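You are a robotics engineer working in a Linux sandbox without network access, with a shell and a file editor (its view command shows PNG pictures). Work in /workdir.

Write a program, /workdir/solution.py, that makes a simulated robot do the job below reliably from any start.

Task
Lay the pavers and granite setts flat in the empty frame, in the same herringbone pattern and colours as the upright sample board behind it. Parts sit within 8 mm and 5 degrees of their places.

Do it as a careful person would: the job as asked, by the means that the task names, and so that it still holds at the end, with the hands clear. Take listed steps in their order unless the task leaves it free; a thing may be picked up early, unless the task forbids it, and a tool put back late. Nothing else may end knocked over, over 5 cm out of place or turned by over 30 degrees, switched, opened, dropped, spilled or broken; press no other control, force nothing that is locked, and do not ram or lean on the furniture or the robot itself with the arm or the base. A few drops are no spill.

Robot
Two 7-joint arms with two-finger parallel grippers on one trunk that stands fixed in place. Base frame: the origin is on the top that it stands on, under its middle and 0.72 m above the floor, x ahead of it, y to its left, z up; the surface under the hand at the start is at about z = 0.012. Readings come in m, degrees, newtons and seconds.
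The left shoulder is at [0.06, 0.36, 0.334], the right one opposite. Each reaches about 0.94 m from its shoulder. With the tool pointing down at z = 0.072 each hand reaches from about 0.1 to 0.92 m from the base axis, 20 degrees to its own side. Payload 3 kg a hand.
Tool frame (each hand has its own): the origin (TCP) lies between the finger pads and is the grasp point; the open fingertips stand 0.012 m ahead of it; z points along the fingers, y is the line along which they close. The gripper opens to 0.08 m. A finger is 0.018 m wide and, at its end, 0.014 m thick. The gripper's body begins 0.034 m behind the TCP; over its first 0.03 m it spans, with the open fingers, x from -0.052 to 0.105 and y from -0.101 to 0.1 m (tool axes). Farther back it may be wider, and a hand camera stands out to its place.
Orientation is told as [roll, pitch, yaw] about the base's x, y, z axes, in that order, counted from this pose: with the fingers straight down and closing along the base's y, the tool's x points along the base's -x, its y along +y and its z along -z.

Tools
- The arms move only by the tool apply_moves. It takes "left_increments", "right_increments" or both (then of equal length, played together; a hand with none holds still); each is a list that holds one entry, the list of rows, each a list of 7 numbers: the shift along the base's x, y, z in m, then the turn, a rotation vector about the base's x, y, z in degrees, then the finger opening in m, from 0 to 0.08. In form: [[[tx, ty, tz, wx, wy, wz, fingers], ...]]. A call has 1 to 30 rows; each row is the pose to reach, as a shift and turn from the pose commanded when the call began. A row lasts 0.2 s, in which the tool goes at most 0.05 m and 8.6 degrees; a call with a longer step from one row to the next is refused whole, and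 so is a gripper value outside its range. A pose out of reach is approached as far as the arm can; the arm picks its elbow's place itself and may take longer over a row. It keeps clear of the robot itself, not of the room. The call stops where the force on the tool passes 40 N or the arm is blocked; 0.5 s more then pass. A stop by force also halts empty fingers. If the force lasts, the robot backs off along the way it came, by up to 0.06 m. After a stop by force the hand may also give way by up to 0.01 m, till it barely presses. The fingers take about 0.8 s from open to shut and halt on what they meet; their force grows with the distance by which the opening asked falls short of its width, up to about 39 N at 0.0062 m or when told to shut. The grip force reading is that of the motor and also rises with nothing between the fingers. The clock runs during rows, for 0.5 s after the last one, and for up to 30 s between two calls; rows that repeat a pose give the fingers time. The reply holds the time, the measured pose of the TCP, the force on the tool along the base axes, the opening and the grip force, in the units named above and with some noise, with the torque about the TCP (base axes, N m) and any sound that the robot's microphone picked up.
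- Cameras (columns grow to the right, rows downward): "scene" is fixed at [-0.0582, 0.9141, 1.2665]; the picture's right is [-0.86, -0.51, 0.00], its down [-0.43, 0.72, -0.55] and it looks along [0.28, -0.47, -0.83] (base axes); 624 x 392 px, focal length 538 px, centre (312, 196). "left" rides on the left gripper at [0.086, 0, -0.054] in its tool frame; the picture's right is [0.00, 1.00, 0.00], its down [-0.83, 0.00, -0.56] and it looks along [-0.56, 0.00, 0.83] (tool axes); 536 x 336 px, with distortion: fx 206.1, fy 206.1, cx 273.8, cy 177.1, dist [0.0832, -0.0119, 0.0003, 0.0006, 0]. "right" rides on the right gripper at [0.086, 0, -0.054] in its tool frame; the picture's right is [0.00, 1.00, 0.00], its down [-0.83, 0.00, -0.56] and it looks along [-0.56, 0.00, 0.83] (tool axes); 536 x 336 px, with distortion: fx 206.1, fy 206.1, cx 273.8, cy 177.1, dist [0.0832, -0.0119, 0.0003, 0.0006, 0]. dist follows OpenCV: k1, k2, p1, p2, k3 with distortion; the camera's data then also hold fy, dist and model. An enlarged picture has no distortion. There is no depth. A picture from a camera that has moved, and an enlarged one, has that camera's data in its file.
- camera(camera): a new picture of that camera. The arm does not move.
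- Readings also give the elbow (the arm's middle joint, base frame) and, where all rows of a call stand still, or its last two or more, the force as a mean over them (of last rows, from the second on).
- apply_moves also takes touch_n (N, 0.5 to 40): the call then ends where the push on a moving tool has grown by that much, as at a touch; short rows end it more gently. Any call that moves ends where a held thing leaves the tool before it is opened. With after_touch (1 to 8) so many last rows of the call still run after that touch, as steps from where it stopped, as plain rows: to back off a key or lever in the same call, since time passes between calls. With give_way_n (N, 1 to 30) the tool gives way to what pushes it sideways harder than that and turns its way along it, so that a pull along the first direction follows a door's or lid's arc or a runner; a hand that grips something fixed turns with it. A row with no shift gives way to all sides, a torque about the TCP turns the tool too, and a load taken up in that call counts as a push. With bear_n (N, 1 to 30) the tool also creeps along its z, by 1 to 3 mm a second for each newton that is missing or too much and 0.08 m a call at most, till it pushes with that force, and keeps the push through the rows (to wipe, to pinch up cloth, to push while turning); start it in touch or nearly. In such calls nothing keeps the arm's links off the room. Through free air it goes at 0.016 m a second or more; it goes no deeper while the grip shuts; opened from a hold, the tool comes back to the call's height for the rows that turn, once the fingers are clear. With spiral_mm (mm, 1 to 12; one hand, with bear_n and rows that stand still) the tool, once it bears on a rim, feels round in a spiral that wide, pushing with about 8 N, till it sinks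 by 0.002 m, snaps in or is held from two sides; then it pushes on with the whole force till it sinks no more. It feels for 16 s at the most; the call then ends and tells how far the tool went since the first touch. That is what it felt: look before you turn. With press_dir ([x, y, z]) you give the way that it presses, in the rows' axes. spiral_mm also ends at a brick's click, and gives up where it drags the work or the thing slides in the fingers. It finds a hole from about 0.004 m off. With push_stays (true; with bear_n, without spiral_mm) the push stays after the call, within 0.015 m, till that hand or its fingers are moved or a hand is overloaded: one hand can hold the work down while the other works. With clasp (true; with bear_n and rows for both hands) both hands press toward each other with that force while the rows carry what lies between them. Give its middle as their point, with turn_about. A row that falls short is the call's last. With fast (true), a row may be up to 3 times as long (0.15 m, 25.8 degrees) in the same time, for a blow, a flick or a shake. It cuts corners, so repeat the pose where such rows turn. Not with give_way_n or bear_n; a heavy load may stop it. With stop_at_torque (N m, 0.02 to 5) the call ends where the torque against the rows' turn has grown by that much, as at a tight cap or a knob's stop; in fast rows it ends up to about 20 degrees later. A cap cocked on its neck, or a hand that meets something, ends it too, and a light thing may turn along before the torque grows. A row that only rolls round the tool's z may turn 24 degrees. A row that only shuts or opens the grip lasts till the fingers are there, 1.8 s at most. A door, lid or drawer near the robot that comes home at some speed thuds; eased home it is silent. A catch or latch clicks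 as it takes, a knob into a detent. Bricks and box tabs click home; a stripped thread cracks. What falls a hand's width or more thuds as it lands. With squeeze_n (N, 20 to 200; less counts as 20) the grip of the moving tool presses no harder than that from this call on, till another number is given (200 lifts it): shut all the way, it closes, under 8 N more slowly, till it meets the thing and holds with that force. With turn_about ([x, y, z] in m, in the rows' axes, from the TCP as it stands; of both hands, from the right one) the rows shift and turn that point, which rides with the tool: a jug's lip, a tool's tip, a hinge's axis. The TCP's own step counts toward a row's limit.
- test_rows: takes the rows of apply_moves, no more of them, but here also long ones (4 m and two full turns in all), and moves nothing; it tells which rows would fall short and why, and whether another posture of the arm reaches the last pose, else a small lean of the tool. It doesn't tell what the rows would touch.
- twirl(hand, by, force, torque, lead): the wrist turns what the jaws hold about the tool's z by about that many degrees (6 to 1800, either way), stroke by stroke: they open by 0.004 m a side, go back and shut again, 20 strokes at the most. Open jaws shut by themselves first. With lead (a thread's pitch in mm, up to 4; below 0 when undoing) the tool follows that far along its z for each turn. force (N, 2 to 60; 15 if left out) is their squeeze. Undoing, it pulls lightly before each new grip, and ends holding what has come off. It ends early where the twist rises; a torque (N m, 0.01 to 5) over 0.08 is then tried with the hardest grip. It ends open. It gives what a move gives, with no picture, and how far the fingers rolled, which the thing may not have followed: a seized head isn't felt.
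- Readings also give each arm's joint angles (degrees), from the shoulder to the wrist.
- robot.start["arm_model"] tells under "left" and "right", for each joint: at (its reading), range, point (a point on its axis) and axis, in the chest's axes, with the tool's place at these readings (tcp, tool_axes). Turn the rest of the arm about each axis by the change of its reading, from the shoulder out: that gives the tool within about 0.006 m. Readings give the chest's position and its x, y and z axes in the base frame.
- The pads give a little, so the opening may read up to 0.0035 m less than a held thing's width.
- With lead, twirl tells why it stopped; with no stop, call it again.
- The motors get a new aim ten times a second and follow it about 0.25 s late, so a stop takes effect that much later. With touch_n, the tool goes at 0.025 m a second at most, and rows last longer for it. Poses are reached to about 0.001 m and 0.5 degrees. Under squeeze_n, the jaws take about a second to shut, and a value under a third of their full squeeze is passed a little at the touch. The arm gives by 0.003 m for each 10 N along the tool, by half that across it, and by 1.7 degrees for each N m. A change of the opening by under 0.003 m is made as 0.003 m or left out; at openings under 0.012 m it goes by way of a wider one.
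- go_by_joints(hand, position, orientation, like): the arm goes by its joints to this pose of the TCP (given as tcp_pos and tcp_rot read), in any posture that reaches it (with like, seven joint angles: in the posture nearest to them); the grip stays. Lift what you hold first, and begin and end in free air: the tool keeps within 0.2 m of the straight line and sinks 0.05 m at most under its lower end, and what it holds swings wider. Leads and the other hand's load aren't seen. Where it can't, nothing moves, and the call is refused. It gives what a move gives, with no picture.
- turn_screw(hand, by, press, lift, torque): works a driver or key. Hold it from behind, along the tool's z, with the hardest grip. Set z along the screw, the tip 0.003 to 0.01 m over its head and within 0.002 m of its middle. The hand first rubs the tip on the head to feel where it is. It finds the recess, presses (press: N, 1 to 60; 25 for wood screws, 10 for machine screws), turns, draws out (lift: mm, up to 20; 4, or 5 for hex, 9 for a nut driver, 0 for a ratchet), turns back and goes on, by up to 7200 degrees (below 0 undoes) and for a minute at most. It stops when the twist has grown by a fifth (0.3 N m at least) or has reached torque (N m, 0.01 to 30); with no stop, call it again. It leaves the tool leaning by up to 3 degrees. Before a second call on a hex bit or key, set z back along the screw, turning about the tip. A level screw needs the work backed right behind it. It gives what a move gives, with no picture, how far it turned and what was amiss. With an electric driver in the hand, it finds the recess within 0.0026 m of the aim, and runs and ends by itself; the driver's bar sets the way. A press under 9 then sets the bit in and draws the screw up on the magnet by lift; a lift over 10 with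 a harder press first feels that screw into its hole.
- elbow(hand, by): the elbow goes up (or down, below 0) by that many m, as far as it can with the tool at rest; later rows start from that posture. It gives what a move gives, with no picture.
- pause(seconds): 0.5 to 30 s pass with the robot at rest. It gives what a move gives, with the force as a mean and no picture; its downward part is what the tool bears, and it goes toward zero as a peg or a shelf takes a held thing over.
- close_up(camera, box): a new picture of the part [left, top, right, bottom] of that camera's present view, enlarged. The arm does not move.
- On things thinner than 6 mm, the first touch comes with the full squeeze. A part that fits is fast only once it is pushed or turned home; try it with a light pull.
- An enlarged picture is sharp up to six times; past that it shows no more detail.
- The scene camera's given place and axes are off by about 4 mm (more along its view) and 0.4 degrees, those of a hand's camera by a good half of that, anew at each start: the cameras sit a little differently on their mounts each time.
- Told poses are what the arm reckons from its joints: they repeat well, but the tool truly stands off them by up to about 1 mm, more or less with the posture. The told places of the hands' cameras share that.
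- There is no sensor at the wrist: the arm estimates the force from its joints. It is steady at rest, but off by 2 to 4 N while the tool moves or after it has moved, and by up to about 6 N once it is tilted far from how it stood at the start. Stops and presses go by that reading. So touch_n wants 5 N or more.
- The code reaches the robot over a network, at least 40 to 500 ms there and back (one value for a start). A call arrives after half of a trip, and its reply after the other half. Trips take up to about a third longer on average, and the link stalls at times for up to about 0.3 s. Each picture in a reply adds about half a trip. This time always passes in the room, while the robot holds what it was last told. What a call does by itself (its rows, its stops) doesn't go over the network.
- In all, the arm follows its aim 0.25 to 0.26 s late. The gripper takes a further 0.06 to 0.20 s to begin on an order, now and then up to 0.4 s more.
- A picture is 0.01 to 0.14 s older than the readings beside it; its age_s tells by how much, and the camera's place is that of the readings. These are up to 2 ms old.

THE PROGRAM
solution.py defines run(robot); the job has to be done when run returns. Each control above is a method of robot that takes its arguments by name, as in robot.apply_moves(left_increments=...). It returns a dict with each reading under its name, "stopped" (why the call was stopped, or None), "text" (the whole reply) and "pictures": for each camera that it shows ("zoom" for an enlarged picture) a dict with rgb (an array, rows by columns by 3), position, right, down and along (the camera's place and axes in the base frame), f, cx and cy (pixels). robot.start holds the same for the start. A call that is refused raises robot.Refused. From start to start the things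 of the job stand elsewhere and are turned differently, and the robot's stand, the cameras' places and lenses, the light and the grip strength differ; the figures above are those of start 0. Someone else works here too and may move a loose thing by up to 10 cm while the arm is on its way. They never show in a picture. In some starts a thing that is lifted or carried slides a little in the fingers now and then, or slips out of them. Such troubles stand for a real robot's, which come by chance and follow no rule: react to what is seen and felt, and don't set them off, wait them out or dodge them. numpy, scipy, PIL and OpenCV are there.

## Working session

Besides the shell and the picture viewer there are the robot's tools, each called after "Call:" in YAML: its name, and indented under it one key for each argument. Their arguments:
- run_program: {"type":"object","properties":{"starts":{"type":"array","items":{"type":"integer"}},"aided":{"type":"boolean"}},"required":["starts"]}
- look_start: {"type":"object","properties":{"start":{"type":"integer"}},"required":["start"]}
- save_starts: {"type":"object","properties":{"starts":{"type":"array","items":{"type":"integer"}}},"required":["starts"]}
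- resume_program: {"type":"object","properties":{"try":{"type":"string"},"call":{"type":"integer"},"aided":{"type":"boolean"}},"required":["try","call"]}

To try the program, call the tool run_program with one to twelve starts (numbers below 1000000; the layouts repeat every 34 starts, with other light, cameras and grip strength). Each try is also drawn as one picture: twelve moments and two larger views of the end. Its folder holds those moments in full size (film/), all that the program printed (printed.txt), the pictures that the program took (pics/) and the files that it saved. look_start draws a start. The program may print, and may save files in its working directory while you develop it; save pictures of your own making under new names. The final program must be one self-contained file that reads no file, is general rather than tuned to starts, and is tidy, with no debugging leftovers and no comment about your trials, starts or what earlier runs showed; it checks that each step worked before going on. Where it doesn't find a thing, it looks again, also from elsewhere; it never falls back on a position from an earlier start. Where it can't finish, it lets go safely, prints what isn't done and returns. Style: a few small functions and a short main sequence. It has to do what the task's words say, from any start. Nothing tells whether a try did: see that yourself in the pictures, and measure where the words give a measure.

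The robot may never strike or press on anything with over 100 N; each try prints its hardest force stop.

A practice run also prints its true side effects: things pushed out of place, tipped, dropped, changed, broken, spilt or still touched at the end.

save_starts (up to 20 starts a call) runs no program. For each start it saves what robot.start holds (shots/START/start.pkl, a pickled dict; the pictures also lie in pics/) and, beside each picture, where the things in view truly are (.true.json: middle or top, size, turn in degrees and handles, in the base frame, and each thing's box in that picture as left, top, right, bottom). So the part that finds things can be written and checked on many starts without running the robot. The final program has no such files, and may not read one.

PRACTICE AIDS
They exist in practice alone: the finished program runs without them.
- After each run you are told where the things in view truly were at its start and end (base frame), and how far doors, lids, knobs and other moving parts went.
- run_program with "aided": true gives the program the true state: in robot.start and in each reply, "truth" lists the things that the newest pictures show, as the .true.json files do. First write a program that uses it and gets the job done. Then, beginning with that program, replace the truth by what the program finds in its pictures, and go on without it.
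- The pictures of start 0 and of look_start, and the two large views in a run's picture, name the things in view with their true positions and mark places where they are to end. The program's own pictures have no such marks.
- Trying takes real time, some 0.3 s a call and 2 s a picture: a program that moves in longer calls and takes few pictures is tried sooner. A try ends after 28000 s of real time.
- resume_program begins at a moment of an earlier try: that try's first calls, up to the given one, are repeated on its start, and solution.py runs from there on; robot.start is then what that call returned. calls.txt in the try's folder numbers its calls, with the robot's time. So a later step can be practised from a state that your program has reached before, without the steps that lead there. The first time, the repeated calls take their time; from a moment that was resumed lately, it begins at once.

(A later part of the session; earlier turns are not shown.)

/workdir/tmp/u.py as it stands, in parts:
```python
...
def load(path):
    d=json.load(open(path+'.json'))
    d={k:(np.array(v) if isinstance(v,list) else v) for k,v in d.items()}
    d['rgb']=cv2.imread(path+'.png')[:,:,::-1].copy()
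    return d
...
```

View /workdir/tmp/m1.png

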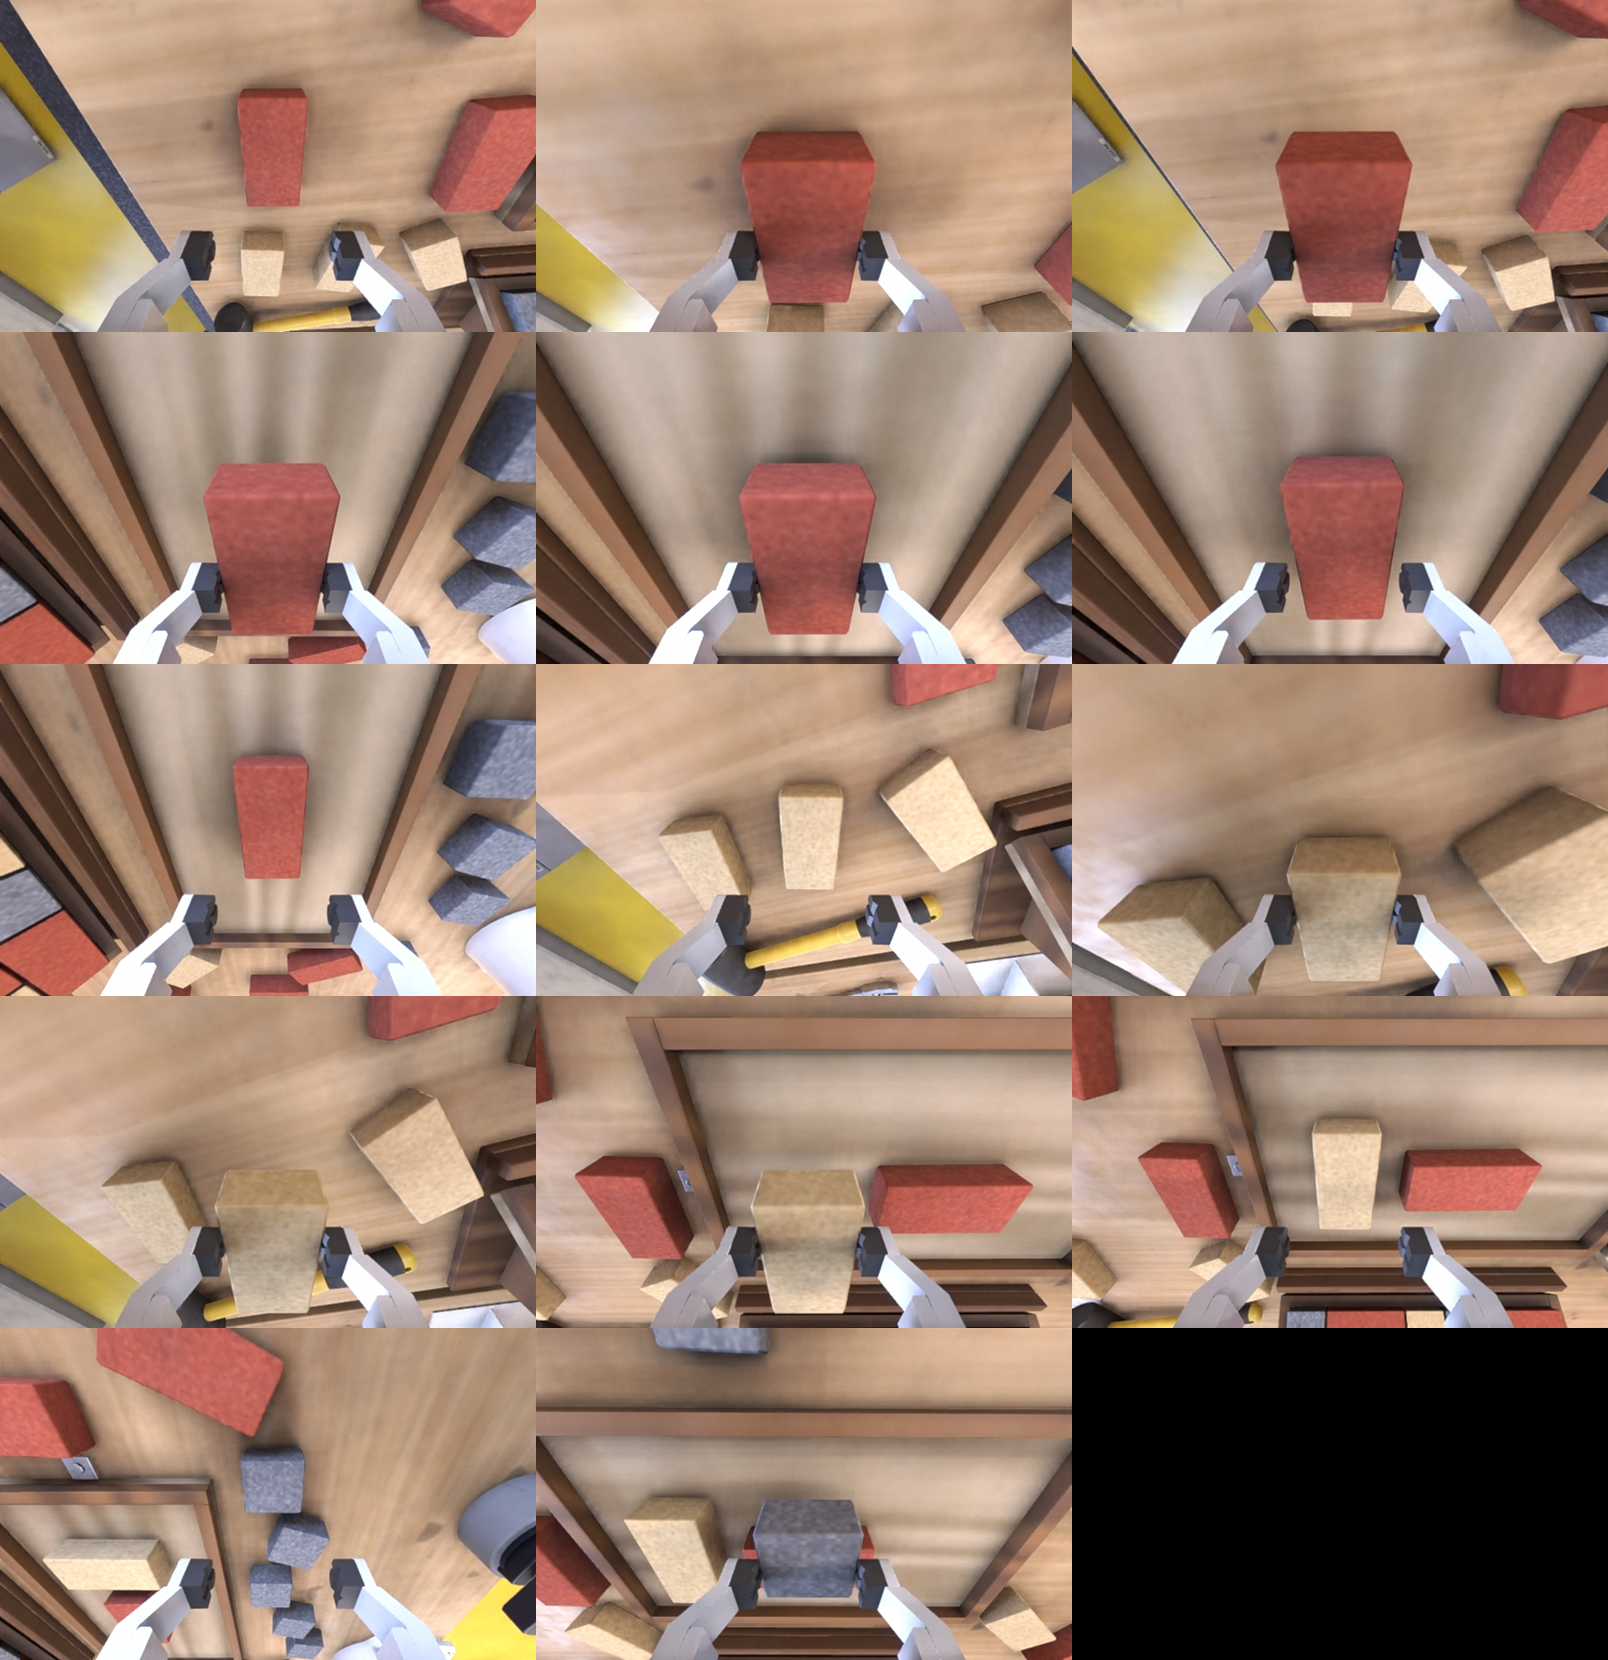

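```bash
cd /workdir && ls . tmp runs && cat tmp/vis.py && cat tmp/u.py
```

```text
.:
pics
runs
shots
solution.py
start0
tmp

runs:
002_start1
003_start0
004_start0
004_start1
004_start10
004_start11
004_start2
004_start3
004_start4
004_start5
004_start6
004_start7
004_start8
004_start9
005_start0

tmp:
a.py
b.py
det.npy
m1.png
m2.png
mont.py
u.py
vis.py
import cv2
import numpy as np
from scipy.ndimage import gaussian_filter1d
from scipy.optimize import least_squares
from scipy.spatial.transform import Rotation

PAVER, SETT, THICK = (0.102, 0.05), (0.05, 0.05), 0.03
SIZE = {"red": PAVER, "beige": PAVER, "grey": SETT}
INNER, RIM, RIM_Z, BED_Z = (0.208, 0.364), 0.014, 0.022, 0.012


def turn(yaw):
    return Rotation.from_euler("z", yaw, degrees=True).as_matrix()


class View:
    def __init__(self, picture, mount):
        self.mount = mount
        self.axes = np.array([picture[k] for k in ("right", "down", "along")], float)
        self.place = np.array(picture["position"], float)
        f = picture["f"]
        self.lens = np.array([[f, 0, picture["cx"] - 0.5], [0, f, picture["cy"] - 0.5], [0, 0, 1]])
        r, g, b = np.log(picture["rgb"].astype(np.float32) + 8).transpose(2, 0, 1)
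        img = np.dstack([(r + g + b) / 3, r - b, 2 * g - r - b])
        wood = (img[..., 1] > 0.2) & (img[..., 1] < 0.7) & (abs(img[..., 2]) < 0.2)
        self.img = img - np.median(img[wood], axis=0)

    def matrix(self, mount=None):
        mount = self.mount if mount is None else mount
        fix = Rotation.from_rotvec(mount[3:]).as_matrix()
        return self.lens @ fix @ np.c_[self.axes, -self.axes @ self.place - mount[:3]]

    def eye(self):
        return self.place + self.axes.T @ self.mount[:3]

    def project(self, points, mount=None):
        m = self.matrix(mount)
        p = points @ m[:, :3].T + m[:, 3]
        return p[..., :2] / np.maximum(p[..., 2:], 1e-3)

    def sample(self, uv):
        flat = uv.reshape(-1, uv.shape[-2], 2).astype(np.float32)
        out = cv2.remap(self.img, flat, None, cv2.INTER_LINEAR, borderValue=(np.nan,) * 3)
        return out.reshape(*uv.shape[:-1], 3)


def looks_like(kind, colour):
    light, warm, green = np.moveaxis(colour, -1, 0)
    if kind == "red":
        return (green < -0.3) & (warm > 0.15)
    if kind == "grey":
        return (warm < -0.33) & (green < -0.04) & (abs(light + 0.05) < 0.45)
    if kind == "beige":
        return (light > -0.1) & (abs(warm + 0.05) < 0.15) & (abs(green - 0.07) < 0.08)
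    return abs(warm) < 0.3


def rectangles(view, centre, reach, z, sizes, step=0.002):
    n = int(reach / step)
    box = np.ones(int(0.022 / step) | 1, np.float32)
    box, diff = box / len(box), np.float32([-0.5, -0.5, 0, 0.5, 0.5])
    found = []
    for yaw in range(-45, 45, 5):
        axes = turn(yaw)
        grid = np.c_[axes[:, :2] * step, np.r_[centre, z] - axes @ [n * step, n * step, 0]]
        plan = cv2.warpPerspective(view.img, view.matrix() @ np.r_[grid, [[0, 0, 1]]], (2 * n + 1,) * 2,
                                   flags=cv2.WARP_INVERSE_MAP | cv2.INTER_LINEAR, borderMode=cv2.BORDER_REPLICATE)
        steps = [np.sqrt(cv2.sepFilter2D(plan, -1, *k) ** 2 @ np.float32([1, 1, 2])) for k in ((diff, box), (box, diff))]
        edge = [np.log((s + 0.005) / (s + 0.15)) for s in steps]
        smooth = cv2.blur(plan, (3, 3))
        for kind, size in sizes.items():
            tint = looks_like(kind, smooth).astype(np.float32)
            for a, b, extra in {(*size, 0), (*size[::-1], 90 * (size[0] != size[1]))}:
                pieces = []
                for axis, (across, along) in enumerate(((a, b), (b, a))):
                    k = round(along / 0.025)
                    for t in ((np.arange(k) + 0.5) / k - 0.5) * along:
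                        for side in (-0.5, 0.5):
                            shift = np.round(np.array([side * across, t]) / step).astype(int)
                            pieces.append(np.roll(edge[axis], -shift, (1 - axis, axis)))
                cover = cv2.blur(tint, (int((a - 0.006) / step) | 1, int((b - 0.006) / step) | 1))
                score = np.exp(sum(pieces) / len(pieces)) * cover ** 2
                for row, col in np.argwhere((score == cv2.dilate(score, np.ones((9, 9)))) & (score > 0.3)):
                    found.append((float(score[row, col]), kind, grid @ [col, row, 1], yaw + extra))
    best = []
    for f in sorted(found, key=lambda f: -f[0]):
        if all(np.linalg.norm(f[2] - b[2]) > 0.045 for b in best):
            best.append(f)
    return best


def face(view, size, pos, yaw, share=0.8):
    t = np.linspace(-share / 2, share / 2, 12)
    pts = np.stack(np.broadcast_arrays(t[:, None] * size[0], t * size[1], 0), -1)
    c = view.sample(view.project(pos + pts @ turn(yaw).T))
    blocks = c.reshape(4, 3, 4, 3, 3).mean((1, 3)).reshape(-1, 3)
    return np.median(blocks, 0), np.ptp(blocks, axis=0)


def outline(size, z, sign=0, piece=0.025):
    """rows: start(3), end(3), sign; inside is on the left"""
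    corners = np.array([[1, 1], [-1, 1], [-1, -1], [1, -1], [1, 1]]) * size / 2
    rows = []
    for a, b in zip(corners, corners[1:]):
        length = np.linalg.norm(b - a)
        t = np.linspace(0.004 / length, 1 - 0.004 / length, round(length / piece) + 1)
        rows += [[*(a + (b - a) * p), z, *(a + (b - a) * q), z, sign] for p, q in zip(t, t[1:])]
    return np.array(rows)


def placed(pose, points):
    return pose[:3] + points @ Rotation.from_euler("xyz", pose[3:], degrees=True).as_matrix().T


def find_edges(view, pose, edges, reach, mount=None):
    a, b = placed(pose, edges[:, :3]), placed(pose, edges[:, 3:6])
    ua, ub = view.project(a), view.project(b)
    normal = (ub - ua) @ [[0, -1], [1, 0]]
    normal /= np.linalg.norm(normal, axis=1, keepdims=True) + 1e-9
    radius = np.clip(reach * view.lens[0, 0] / np.linalg.norm(a - view.eye(), axis=1), 1.5, 12)
    offsets = np.arange(-14, 14.1, 0.5)
    along = ua[:, None] + (ub - ua)[:, None] * np.linspace(0, 1, 16)[:, None]
    profile = view.sample(along[:, :, None] + normal[:, None, None] * offsets[:, None]).mean(1)
    slope = gaussian_filter1d(profile, 1.6, axis=1, order=1) * 2
    power = np.sqrt(slope ** 2 @ [1, 1, 2])
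    power = np.where(slope[..., 0] * edges[:, 6:] < 0, 0, power)
    peak = (power > np.roll(power, 1, 1)) & (power >= np.roll(power, -1, 1))
    rank = np.where(peak & (abs(offsets) < 1.5 * radius[:, None]), power * np.exp(-(offsets / radius[:, None]) ** 2), 0)
    i = np.clip(rank.argmax(1), 1, len(offsets) - 2)
    k = np.arange(len(edges))
    lo, mid, hi = power[k, i - 1], power[k, i], power[k, i + 1]
    ok = (rank[k, i] > 0.015) & ~np.isnan(profile).any((1, 2))
    shift = offsets[i] + 0.25 * (hi - lo) / (2 * mid - hi - lo + 1e-9)
    line = ((ua + ub) / 2 * normal).sum(1) + shift
    return ok, normal, line, mid
import cv2,numpy as np,json,glob,os
def load(path):
    d=json.load(open(path+'.json'))
    d={k:(np.array(v) if isinstance(v,list) else v) for k,v in d.items()}
    d['rgb']=cv2.imread(path+'.png')[:,:,::-1].copy()
    return d
def proj(p,X):
    R=np.array([p['right'],p['down'],p['along']])
    c=(X-p['position'])@R.T
    x,y=c[...,0]/c[...,2],c[...,1]/c[...,2]
    if 'dist' in p:
        k1,k2,p1,p2,k3=p['dist']; r2=x*x+y*y
        g=1+k1*r2+k2*r2**2+k3*r2**3
        x,y=x*g+2*p1*x*y+p2*(r2+2*x*x),y*g+p1*(r2+2*y*y)+2*p2*x*y
    return np.stack([p['f']*x+p['cx'],p.get('fy',p['f'])*y+p['cy']],-1)
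def rect(p,z,x0,x1,y0,y1,s=0.0005):
    xs=np.arange(x1,x0,-s); ys=np.arange(y1,y0,-s)
    X=np.stack(np.broadcast_arrays(xs[:,None],ys[None,:],z),-1)
    uv=proj(p,X).astype(np.float32)-0.5
    return cv2.remap(p['rgb'],uv[...,0],uv[...,1],cv2.INTER_CUBIC)
```

```bash
cd /workdir && cat solution.py
```

```text
import numpy as np, time, json
from scipy.spatial.transform import Rotation as Rot
LOG=open('log.txt','w')
def log(*a): print(*a,file=LOG,flush=True)
class A:
    def __init__(s,robot,hand):
        s.robot=robot;s.hand=hand;s.st=robot.start
        s.p=np.array(s.st[hand+'_tcp_pos']);s.R=Rot.from_euler('xyz',s.st[hand+'_tcp_rot'],degrees=True)
    def rows(s,pos,rpy,w,hold=1):
        R1=Rot.from_euler('xyz',rpy,degrees=True)
        d=np.array(pos)-s.p; rv=(R1*s.R.inv()).as_rotvec(degrees=True)
        n=int(max(1,np.ceil(np.linalg.norm(d)/0.04),np.ceil(np.linalg.norm(rv)/8)))
        rows=[[*(d*min(1,(i+1)/n)),*(rv*min(1,(i+1)/n)),w] for i in range(n+hold)]
        return {s.hand+'_increments':[[[float(x) for x in q] for q in rows]]}
    def move(s,pos,rpy,w,hold=1,**kw):
        r=s.robot.apply_moves(**s.rows(pos,rpy,w,hold),**kw)
        s.p=np.array(pos,float);s.R=Rot.from_euler('xyz',rpy,degrees=True)
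        h=s.hand
        log(h,pos,rpy,w,'->',np.round((r[h+'_tcp_pos']-s.p)*1e3,1),r[h+'_tcp_rot'],r[h+'_width'],r[h+'_finger_force'],r[h+'_contact_force'],r['stopped'],r['clock'])
        if r['stopped']: s.p=np.array(r[h+'_tcp_pos'])
        return r
    def park(s,y):
        r=s.robot.go_by_joints(hand=s.hand,position=[0.40,y,0.35],orientation=[0,0,0],like=[0,-35,0,145,0,70,0])
        s.p=np.array([0.40,y,0.35]);s.R=Rot.identity();log(r[s.hand+'_tcp_pos'],r[s.hand+'_joint angles'],r['stopped'],r['clock'])
    def look(s):
        return s.robot.close_up(camera=s.hand,box=[0,0,536,336])

def run(robot):
    L,R=A(robot,'left'),A(robot,'right')
    for a in (L,R):
        a.move([a.p[0]-0.03,a.p[1],0.37],[0,0,0],0.08)
    L.park(0.45);R.park(-0.45)
    for a,p,y in ((L,[0.199,0.262,0.034],-14),(L,[0.199,0.262,0.034],-104),(L,[0.235,0.401,0.034],16),(L,[0.235,0.401,0.034],-74),(L,[0.235,0.401,0.034],-164),(R,[0.199,0.262,0.034],76),(R,[0.199,0.262,0.034],-14),(R,[0.235,0.401,0.034],106),(R,[0.235,0.401,0.034],16),(R,[0.13,0.0,0.034],0)):
        r=robot.test_rows(**a.rows(p,[0,0,y],0.06,0));log(a.hand,p,y,{k:v for k,v in r.items() if k!='truth'})
    # centred red paver, 8 mm deep
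    R.move([0.422,-0.29,0.12],[0,0,-7],0.06);R.look()
    R.move([0.422,-0.29,0.052],[0,0,-7],0.06)
    R.move([0.422,-0.29,0.034],[0,0,-7],0.06,touch_n=8)
    R.move([0.422,-0.29,0.034],[0,0,-7],0.0,0);R.look()
    R.move([0.422,-0.29,0.095],[0,0,-7],0.0);R.look()
    R.move([0.425,0.15,0.095],[0,0,90],0.0);R.look()
    for d in (0.0003,0.0006,0.0009,0.0012,0.0009,0.0006,0.0003,0): R.move([0.425+d,0.15+d,0.095],[0,0,90+d*500],0.0,0)
    R.move([0.425,0.15,0.055],[0,0,90],0.0,touch_n=8);R.look()
    r=R.move([0.425,0.15,0.055],[0,0,90],0.058,0);log(r['text'][-300:]);R.look()
    R.move([0.425,0.15,0.12],[0,0,90],0.058);r=R.look();log([t for t in r['truth'] if t['centre'][2]>0.02])
    # beige paver, 25 mm off centre, 6 mm deep
    c=np.array([0.586,-0.219])-0.025*np.array([np.cos(np.radians(-18)),np.sin(np.radians(-18))])
    R.move([*c,0.12],[0,0,-18],0.06);R.look()
    R.move([*c,0.052],[0,0,-18],0.06)
    R.move([*c,0.036],[0,0,-18],0.06,touch_n=8)
    R.move([*c,0.036],[0,0,-18],0.0,0);R.look()
    R.move([*c,0.095],[0,0,-18],0.0);R.look()
    R.move([0.40,0.045,0.095],[0,0,0],0.0);r=R.look();log([t for t in r['truth'] if t['centre'][2]>0.02])
    R.move([0.40,0.045,0.055],[0,0,0],0.0,touch_n=8)
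    R.move([0.40,0.045,0.055],[0,0,0],0.058,0)
    R.move([0.40,0.045,0.12],[0,0,0],0.058);r=R.look();log([t for t in r['truth'] if t['centre'][2]>0.02])
    # sett, 3 mm deep
    R.move([0.25,-0.05,0.12],[0,0,90],0.06);R.look()
    R.move([0.25,-0.05,0.039],[0,0,90],0.06,touch_n=8)
    R.move([0.25,-0.05,0.039],[0,0,90],0.0,0)
    R.move([0.25,-0.05,0.095],[0,0,90],0.0)
    R.move([0.37,0.15,0.095],[0,0,0],0.0);r=R.look();log([t for t in r['truth'] if t['centre'][2]>0.02])
```

View /workdir/start0/pics/000_scene.png

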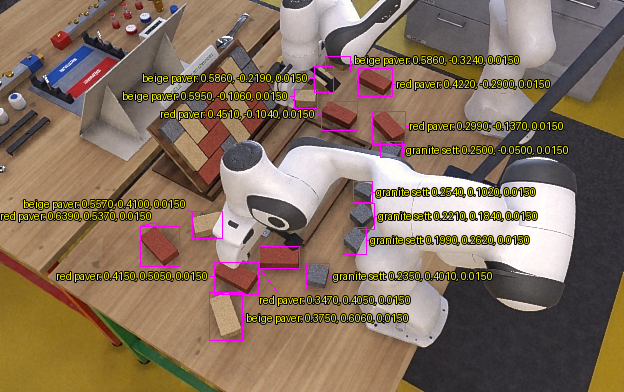

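```bash
cd /workdir && ls shots/0 shots/0/pics && python3 -c "
import json
d=json.load(open('shots/0/pics/000_scene.true.json'))
print(type(d)); print(json.dumps(d)[:1200])
import pickle
s=pickle.load(open('shots/0/start.pkl','rb'))
print(s.keys()); print(s['arm_model'])
"; cat tmp/mont.py; cat tmp/b.py | head -120
```

```text
shots/0:
pics
start.pkl

shots/0/pics:
000_left.json
000_left.png
000_left.true.json
000_right.json
000_right.png
000_right.true.json
000_scene.json
000_scene.png
000_scene.true.json
<class 'dict'>
{"time_s": 0.0, "things": [{"name": "granite sett", "centre": [0.221, 0.184, 0.015], "size": [0.05, 0.05, 0.03], "yaw": 72.0, "tilt": 0, "foot_top_z": [0.0, 0.03], "box": [349, 203, 374, 229]}, {"name": "beige paver", "centre": [0.586, -0.324, 0.015], "size": [0.102, 0.05, 0.03], "yaw": -10.0, "tilt": 0, "foot_top_z": [0.0, 0.03], "box": [325, 56, 350, 71]}, {"name": "beige paver", "centre": [0.595, -0.106, 0.015], "size": [0.102, 0.05, 0.03], "yaw": 25.0, "tilt": 0, "foot_top_z": [0.0, 0.03], "box": [294, 89, 317, 108]}, {"name": "granite sett", "centre": [0.254, 0.102, 0.015], "size": [0.05, 0.05, 0.03], "yaw": -92.0, "tilt": 0, "foot_top_z": [0.0, 0.03], "box": [353, 181, 372, 202]}, {"name": "red paver", "centre": [0.415, 0.505, 0.015], "size": [0.102, 0.05, 0.03], "yaw": 1.0, "tilt": 0, "foot_top_z": [0.0, 0.03], "box": [214, 262, 258, 294]}, {"name": "red paver", "centre": [0.639, 0.537, 0.015], "size": [0.102, 0.05, 0.03], "yaw": -15.0, "tilt": 0, "foot_top_z": [0.0, 0.03], "box": [140, 226, 179, 266]}, {"name": "red paver", "centre": [0.347, 0.405, 0.015], "size": [0.102, 0.05, 0.03], "yaw": 30.0, "tilt": 0, "foot_top_z": [0.0, 0.03], "box": [259, 246, 299, 268]}, {"name": 
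dict_keys(['stopped', 'text', 'clock', 'left_tcp_pos', 'left_tcp_rot', 'left_contact_force', 'left_wrist_torque', 'left_width', 'left_finger_force', 'left_joint angles', 'left_elbow', 'right_tcp_pos', 'right_tcp_rot', 'right_contact_force', 'right_wrist_torque', 'right_width', 'right_finger_force', 'right_joint angles', 'right_elbow', 'chest position', 'chest axes', 'pictures', 'arm_model'])
{'left': {'at': [5.12, -49.71, -33.02, 164.49, -27.78, 63.08, -4.29], 'range': [[-164.0, 164.0], [-99.0, 99.0], [-164.0, 164.0], [6.0, 174.0], [-164.0, 164.0], [-33.0, 179.0], [-209.0, 119.0]], 'point': [[0.06, 0.36, 0.0], [0.06, 0.36, 0.0], [-0.1801, 0.3815, 0.2044], [-0.1315, 0.4223, 0.2571], [0.2401, 0.4887, 0.1487], [0.2401, 0.4887, 0.1487], [0.3279, 0.4952, 0.0417]], 'axis': [[0.0, 0.0, -1.0], [0.0892, 0.996, 0.0], [0.7598, -0.068, -0.6466], [-0.2762, 0.8666, -0.4156], [-0.8895, -0.0666, 0.4521], [-0.0747, 0.9972, 0.0001], [-0.0008, -0.0001, 1.0]], 'slides': [False, False, False, False, False, False, False], 'tcp': [0.328, 0.4953, -0.0583], 'tool_axes': [[-1.0, 0.0002, -0.0008], [0.0002, 1.0, 0.0001], [0.0008, 0.0001, -1.0]]}, 'right': {'at': [40.88, 13.11, 4.62, 113.47, -1.32, 53.44, 46.13], 'range': [[-164.0, 164.0], [-99.0, 99.0], [-164.0, 164.0], [6.0, 174.0], [-164.0, 164.0], [-33.0, 179.0], [-209.0, 119.0]], 'point': [[0.06, -0.36, 0.0], [0.06, -0.36, 0.0], [0.1142, -0.3131, 0.3078], [0.1704, -0.2556, 0.2891], [0.4195, 0.001, 0.1268], [0.4195, 0.001, 0.1268], [0.4805, 0.0645, 0.0199]], 'axis': [[0.0, 0.0, 1.0], [-0.6545, 0.7561, 0.0], [0.1715, 0.1485, 0.9739], [-0.7116, 0.7023, 0.0183], [0.5566, 0.5795, -0.5953], [-0.7213, 0.6926, -0.0002], [0.0006, 0.0002, -1.0]], 'slides': [False, False, False, False, False, False, False], 'tcp': [0.4806, 0.0645, -0.0801], 'tool_axes': [[-1.0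, -0.0006, -0.0006], [-0.0006, 1.0, 0.0002], [0.0006, 0.0002, -1.0]]}}
import pickle,numpy as np,cv2,json,collections
def m(starts,cam,name,cols=3):
    ims=[]
    for s in starts:
        d=pickle.load(open(f'shots/{s}/start.pkl','rb'))
        im=d['pictures'][cam]['rgb'][::-1,::-1,::-1].copy()
        cv2.putText(im,str(s),(5,20),0,0.7,(0,255,255),2)
        ims.append(im)
    rows=[np.hstack(ims[i:i+cols]) for i in range(0,len(ims),cols)]
    cv2.imwrite(name,np.vstack(rows))
m([0,2,4,8,15,17,18,12,11],'right','tmp/m1.png')
d=pickle.load(open(f'shots/16/start.pkl','rb'))
im=d['pictures']['scene']['rgb'][0:270,220:470,::-1]
cv2.imwrite('tmp/m2.png',cv2.resize(im,None,fx=4,fy=4,interpolation=cv2.INTER_CUBIC))
import numpy as np
np.set_printoptions(precision=2,suppress=True,linewidth=150)
D=np.load('tmp/det.npy')
good=(D[:,13]<0.006)&(abs(D[:,15])<4)&(D[:,3]==D[:,16])
for k in range(3):
    G=D[good&(D[:,14]==k)]
    print('rbg'[k],len(G));print(np.percentile(G[:,[2,7,8,9,10,11,12]],[0,2,50,98,100],axis=0))
```

```bash
cd /workdir && cat > tmp/lay.py <<'E'
import json,glob,numpy as np,cv2
def things(s):
    out=[]
    for f in glob.glob(f'shots/{s}/pics/*.true.json'):
        for t in json.load(open(f))['things']:
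            if not any(np.allclose(t['centre'],o['centre'],atol=2e-3) for o in out): out.append(t)
    return out
if __name__=='__main__':
    ims=[]
    for s in range(20):
        im=np.full((260,420,3),255,np.uint8)
        P=lambda x,y:(int(210-y*300),int(250-x*300))
        for b in (0.36,-0.36): cv2.circle(im,P(0.06,b),30,(0,0,0),1)
        T=things(s)
        for t in T:
            c=np.array(t['centre'][:2]);a=np.radians(t.get('yaw',0));R=np.array([[np.cos(a),-np.sin(a)],[np.sin(a),np.cos(a)]])
            pts=c+(np.array([[1,1],[-1,1],[-1,-1],[1,-1]])*np.array(t['size'][:2])/2)@R.T
            col={'r':(0,0,200),'b':(100,190,220),'g':(110,110,110)}.get(t['name'][0],(0,200,0))
            cv2.fillPoly(im,[np.array([P(*p) for p in pts])],col)
        cv2.putText(im,f'{s} n={len(T)}',(5,20),0,0.5,(0,0,0),1)
        cv2.rectangle(im,(0,0),(419,259),(0,0,0),1)
        ims.append(im)
    cv2.imwrite('tmp/m1.png',np.vstack([np.hstack(ims[i:i+4]) for i in range(0,20,4)]))
E
python3 tmp/lay.py
```

```text
(no output)
```

View /workdir/tmp/m1.png

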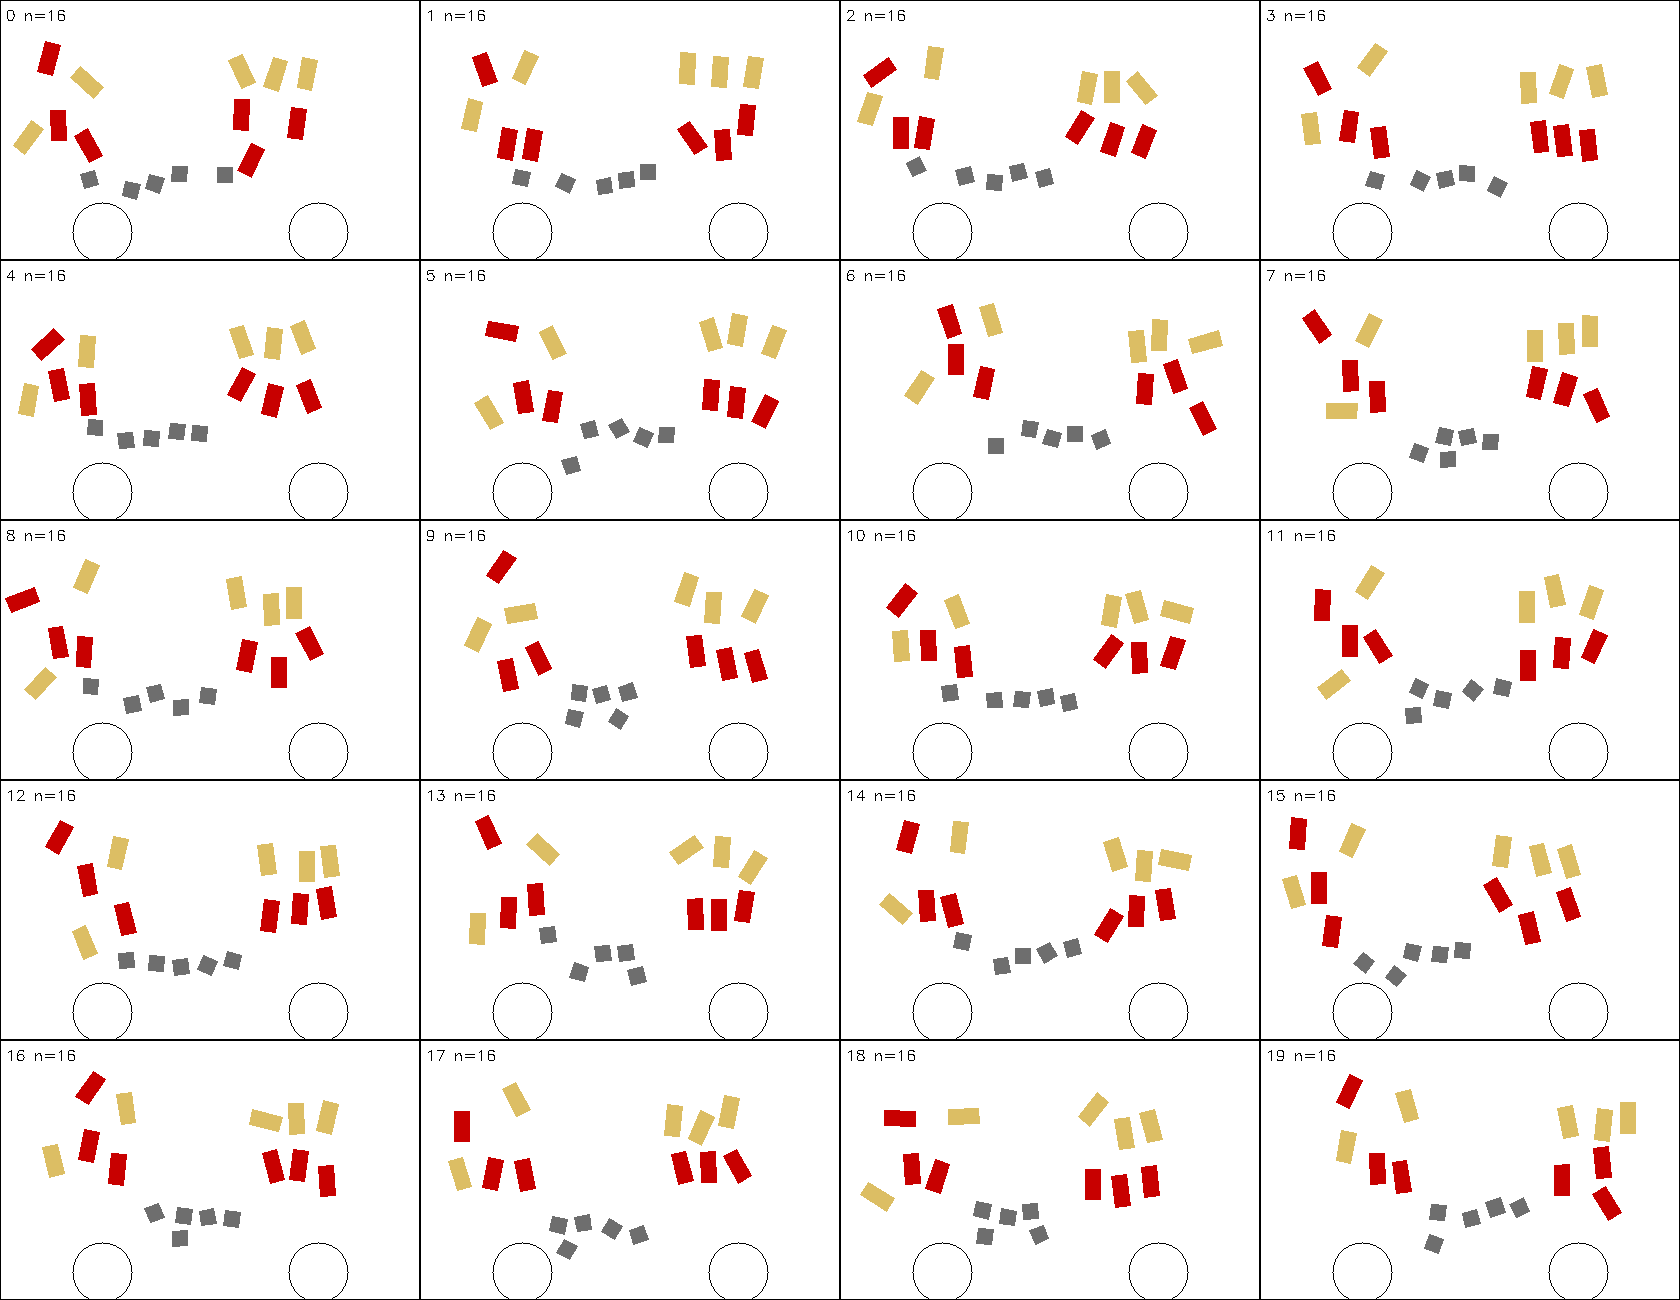

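```bash
cd /workdir && cat > tmp/mk.py <<'E'
import sys; sys.path.insert(0,'tmp')
from lay import things
import numpy as np
S=[]
for s in range(20):
    for t in things(s):
        x,y=t['centre'][:2]
        d=min(np.hypot(x-0.06,y-0.36),np.hypot(x-0.06,y+0.36))
        if d<0.27 or x<0.2: S.append((round(d,3),s,t['name'][0],x,y,t['yaw']))
S.sort()
print(len(S)); print(S)
open('solution.py','w').write('''
import numpy as np, time, json
from scipy.spatial.transform import Rotation as Rot
LOG=open('log.txt','w')
def log(*a): print(*a,file=LOG,flush=True)
S=%r
def ori(yaw,tilt): return Rot.from_euler('xyz',[0,tilt,yaw],degrees=True)
def run(robot):
    st=robot.start
    pose={}
    for h,sg in (('left',1),('right',-1)):
        p=np.array(st[h+'_tcp_pos']); d=0.37-p[2]
        robot.apply_moves(**{h+'_increments':[[[-0.03*k/5,0,d*k/5,0,0,0,0.08] for k in range(1,6)]]})
    for h,sg in (('left',1),('right',-1)):
        r=robot.go_by_joints(hand=h,position=[0.36,sg*0.6,0.35],orientation=[0,0,0],like=[-35,-35,0,145,0,70,0])
        log(r[h+'_tcp_pos'],r[h+'_joint angles'],r['stopped'],r['clock'])
        pose[h]=np.array([0.36,sg*0.6,0.35])
    robot.camera(camera='scene')
    k=[0.3282,].index(0.3282)
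    me=int(abs(hash(round(st['right_tcp_pos'][0],3))))
    import os
    idx=int(os.path.basename(os.getcwd()).split('start')[-1]) if 'start' in os.path.basename(os.getcwd()) else None
    log(os.getcwd(),idx)
    t0=time.time()
    for d,s,kind,x,y,yaw in S:
        for h,sg in (('left',1),('right',-1)):
            out=[]
            for q in range(4):
                yw=(yaw+45)%%90-45+90*(q-1)-(90 if h=='left' else 0)
                res=''
                for tilt in (0,15,30):
                    rows=[]
                    for pos,f in (([0.4,sg*0.2,0.2],0.5),([x+0.05,y,0.18],1),([x,y,0.11],1),([x,y,0.034],1)):
                        if f<1: R=ori(yw*f,0)
                        else: R=ori(yw,tilt)
                        rows.append([*(np.array(pos)-pose[h]),*R.as_rotvec(degrees=True),0.06])
                    r=robot.test_rows(**{h+'_increments':[[[float(v) for v in q] for q in rows]]})
                    bad=[k for k in r if 'fall short' in k]
                    res+='.' if bad else 'Y'
                out.append(f'{yw:.0f}:{res}')
            log(d,s,kind,x,y,h,*out)
        log(time.time()-t0)
''' % (S[:36],))
E
python3 tmp/mk.py
```

```text
49
[(np.float64(0.163), 15, 'g', 0.179, 0.248, 49.0), (np.float64(0.164), 15, 'g', 0.224, 0.352, 140.0), (np.float64(0.167), 17, 'g', 0.134, 0.21, -119.0), (np.float64(0.17), 0, 'g', 0.199, 0.262, -104.0), (np.float64(0.178), 3, 'g', 0.232, 0.316, 163.0), (np.float64(0.18), 0, 'g', 0.235, 0.401, -74.0), (np.float64(0.18), 1, 'g', 0.24, 0.361, 169.0), (np.float64(0.185), 18, 'g', 0.178, 0.217, -95.0), (np.float64(0.186), 5, 'g', 0.148, 0.196, 107.0), (np.float64(0.188), 8, 'g', 0.218, 0.258, -77.0), (np.float64(0.19), 4, 'g', 0.232, 0.28, -85.0), (np.float64(0.19), 12, 'g', 0.231, 0.278, -87.0), (np.float64(0.198), 10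, 'g', 0.256, 0.333, -81.0), (np.float64(0.198), 17, 'g', 0.216, 0.238, 77.0), (np.float64(0.202), 2, 'g', 0.247, 0.283, -75.0), (np.float64(0.207), 9, 'g', 0.172, 0.186, 166.0), (np.float64(0.21), 11, 'g', 0.182, 0.189, -85.0), (np.float64(0.215), 4, 'g', 0.274, 0.383, -93.0), (np.float64(0.217), 1, 'g', 0.223, 0.216, -114.0), (np.float64(0.221), 8, 'g', 0.278, 0.397, -93.0), (np.float64(0.231), 7, 'g', 0.191, 0.17, -111.0), (np.float64(0.233), 2, 'g', 0.277, 0.446, -155.0), (np.float64(0.233), 13, 'g', 0.193, 0.169, -107.0), (np.float64(0.237), 6, 'g', 0.213, 0.179, -90.0), (np.float64(0.238), 12, 'b', 0.291, 0.417, 23.0), (np.float64(0.239), 0, 'g', 0.221, 0.184, 72.0), (np.float64(0.24), 2, 'g', 0.226, 0.186, -93.0), (np.float64(0.243), 4, 'g', 0.237, 0.194, -94.0), (np.float64(0.244), 11, 'b', 0.286, 0.453, -53.0), (np.float64(0.244), 12, 'g', 0.222, 0.178, -94.0), (np.float64(0.245), 14, 'g', 0.295, 0.292, -101.0), (np.float64(0.246), 18, 'g', 0.266, 0.225, -102.0), (np.float64(0.247), 10, 'g', 0.233, 0.184, -87.0), (np.float64(0.247), 19, 'r', 0.287, -0.457, 32.0), (np.float64(0.252), 14, 'g', 0.214, 0.161, -81.0), (np.float64(0.257), 19, 'g', 0.153, 0.12, 71.0), (np.float64(0.258), 3, 'g', 0.23, 0.166, -117.0), (np.float64(0.258), 6, 'g', 0.235, -0.171, 110.0), (np.float64(0.26), 15, 'g', 0.259, 0.193, -103.0), (np.float64(0.261), 17, 'g', 0.223, 0.156, -80.0), (np.float64(0.262), 9, 'r', 0.318, 0.406, 11.0), (np.float64(0.264), 16, 'g', 0.257, 0.185, 20.0), (np.float64(0.265), 8, 'g', 0.256, 0.182, -75.0), (np.float64(0.283), 16, 'g', 0.171, 0.1, -87.0), (np.float64(0.307), 7, 'g', 0.168, 0.073, -88.0), (np.float64(0.34), 9, 'g', 0.17, 0.038, -123.0), (np.float64(0.347), 18, 'g', 0.184, 0.036, -68.0), (np.float64(0.353), 17, 'g', 0.183, -0.029, 108.0), (np.float64(0.358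), 13, 'g', 0.18, -0.023, -74.0)]
```

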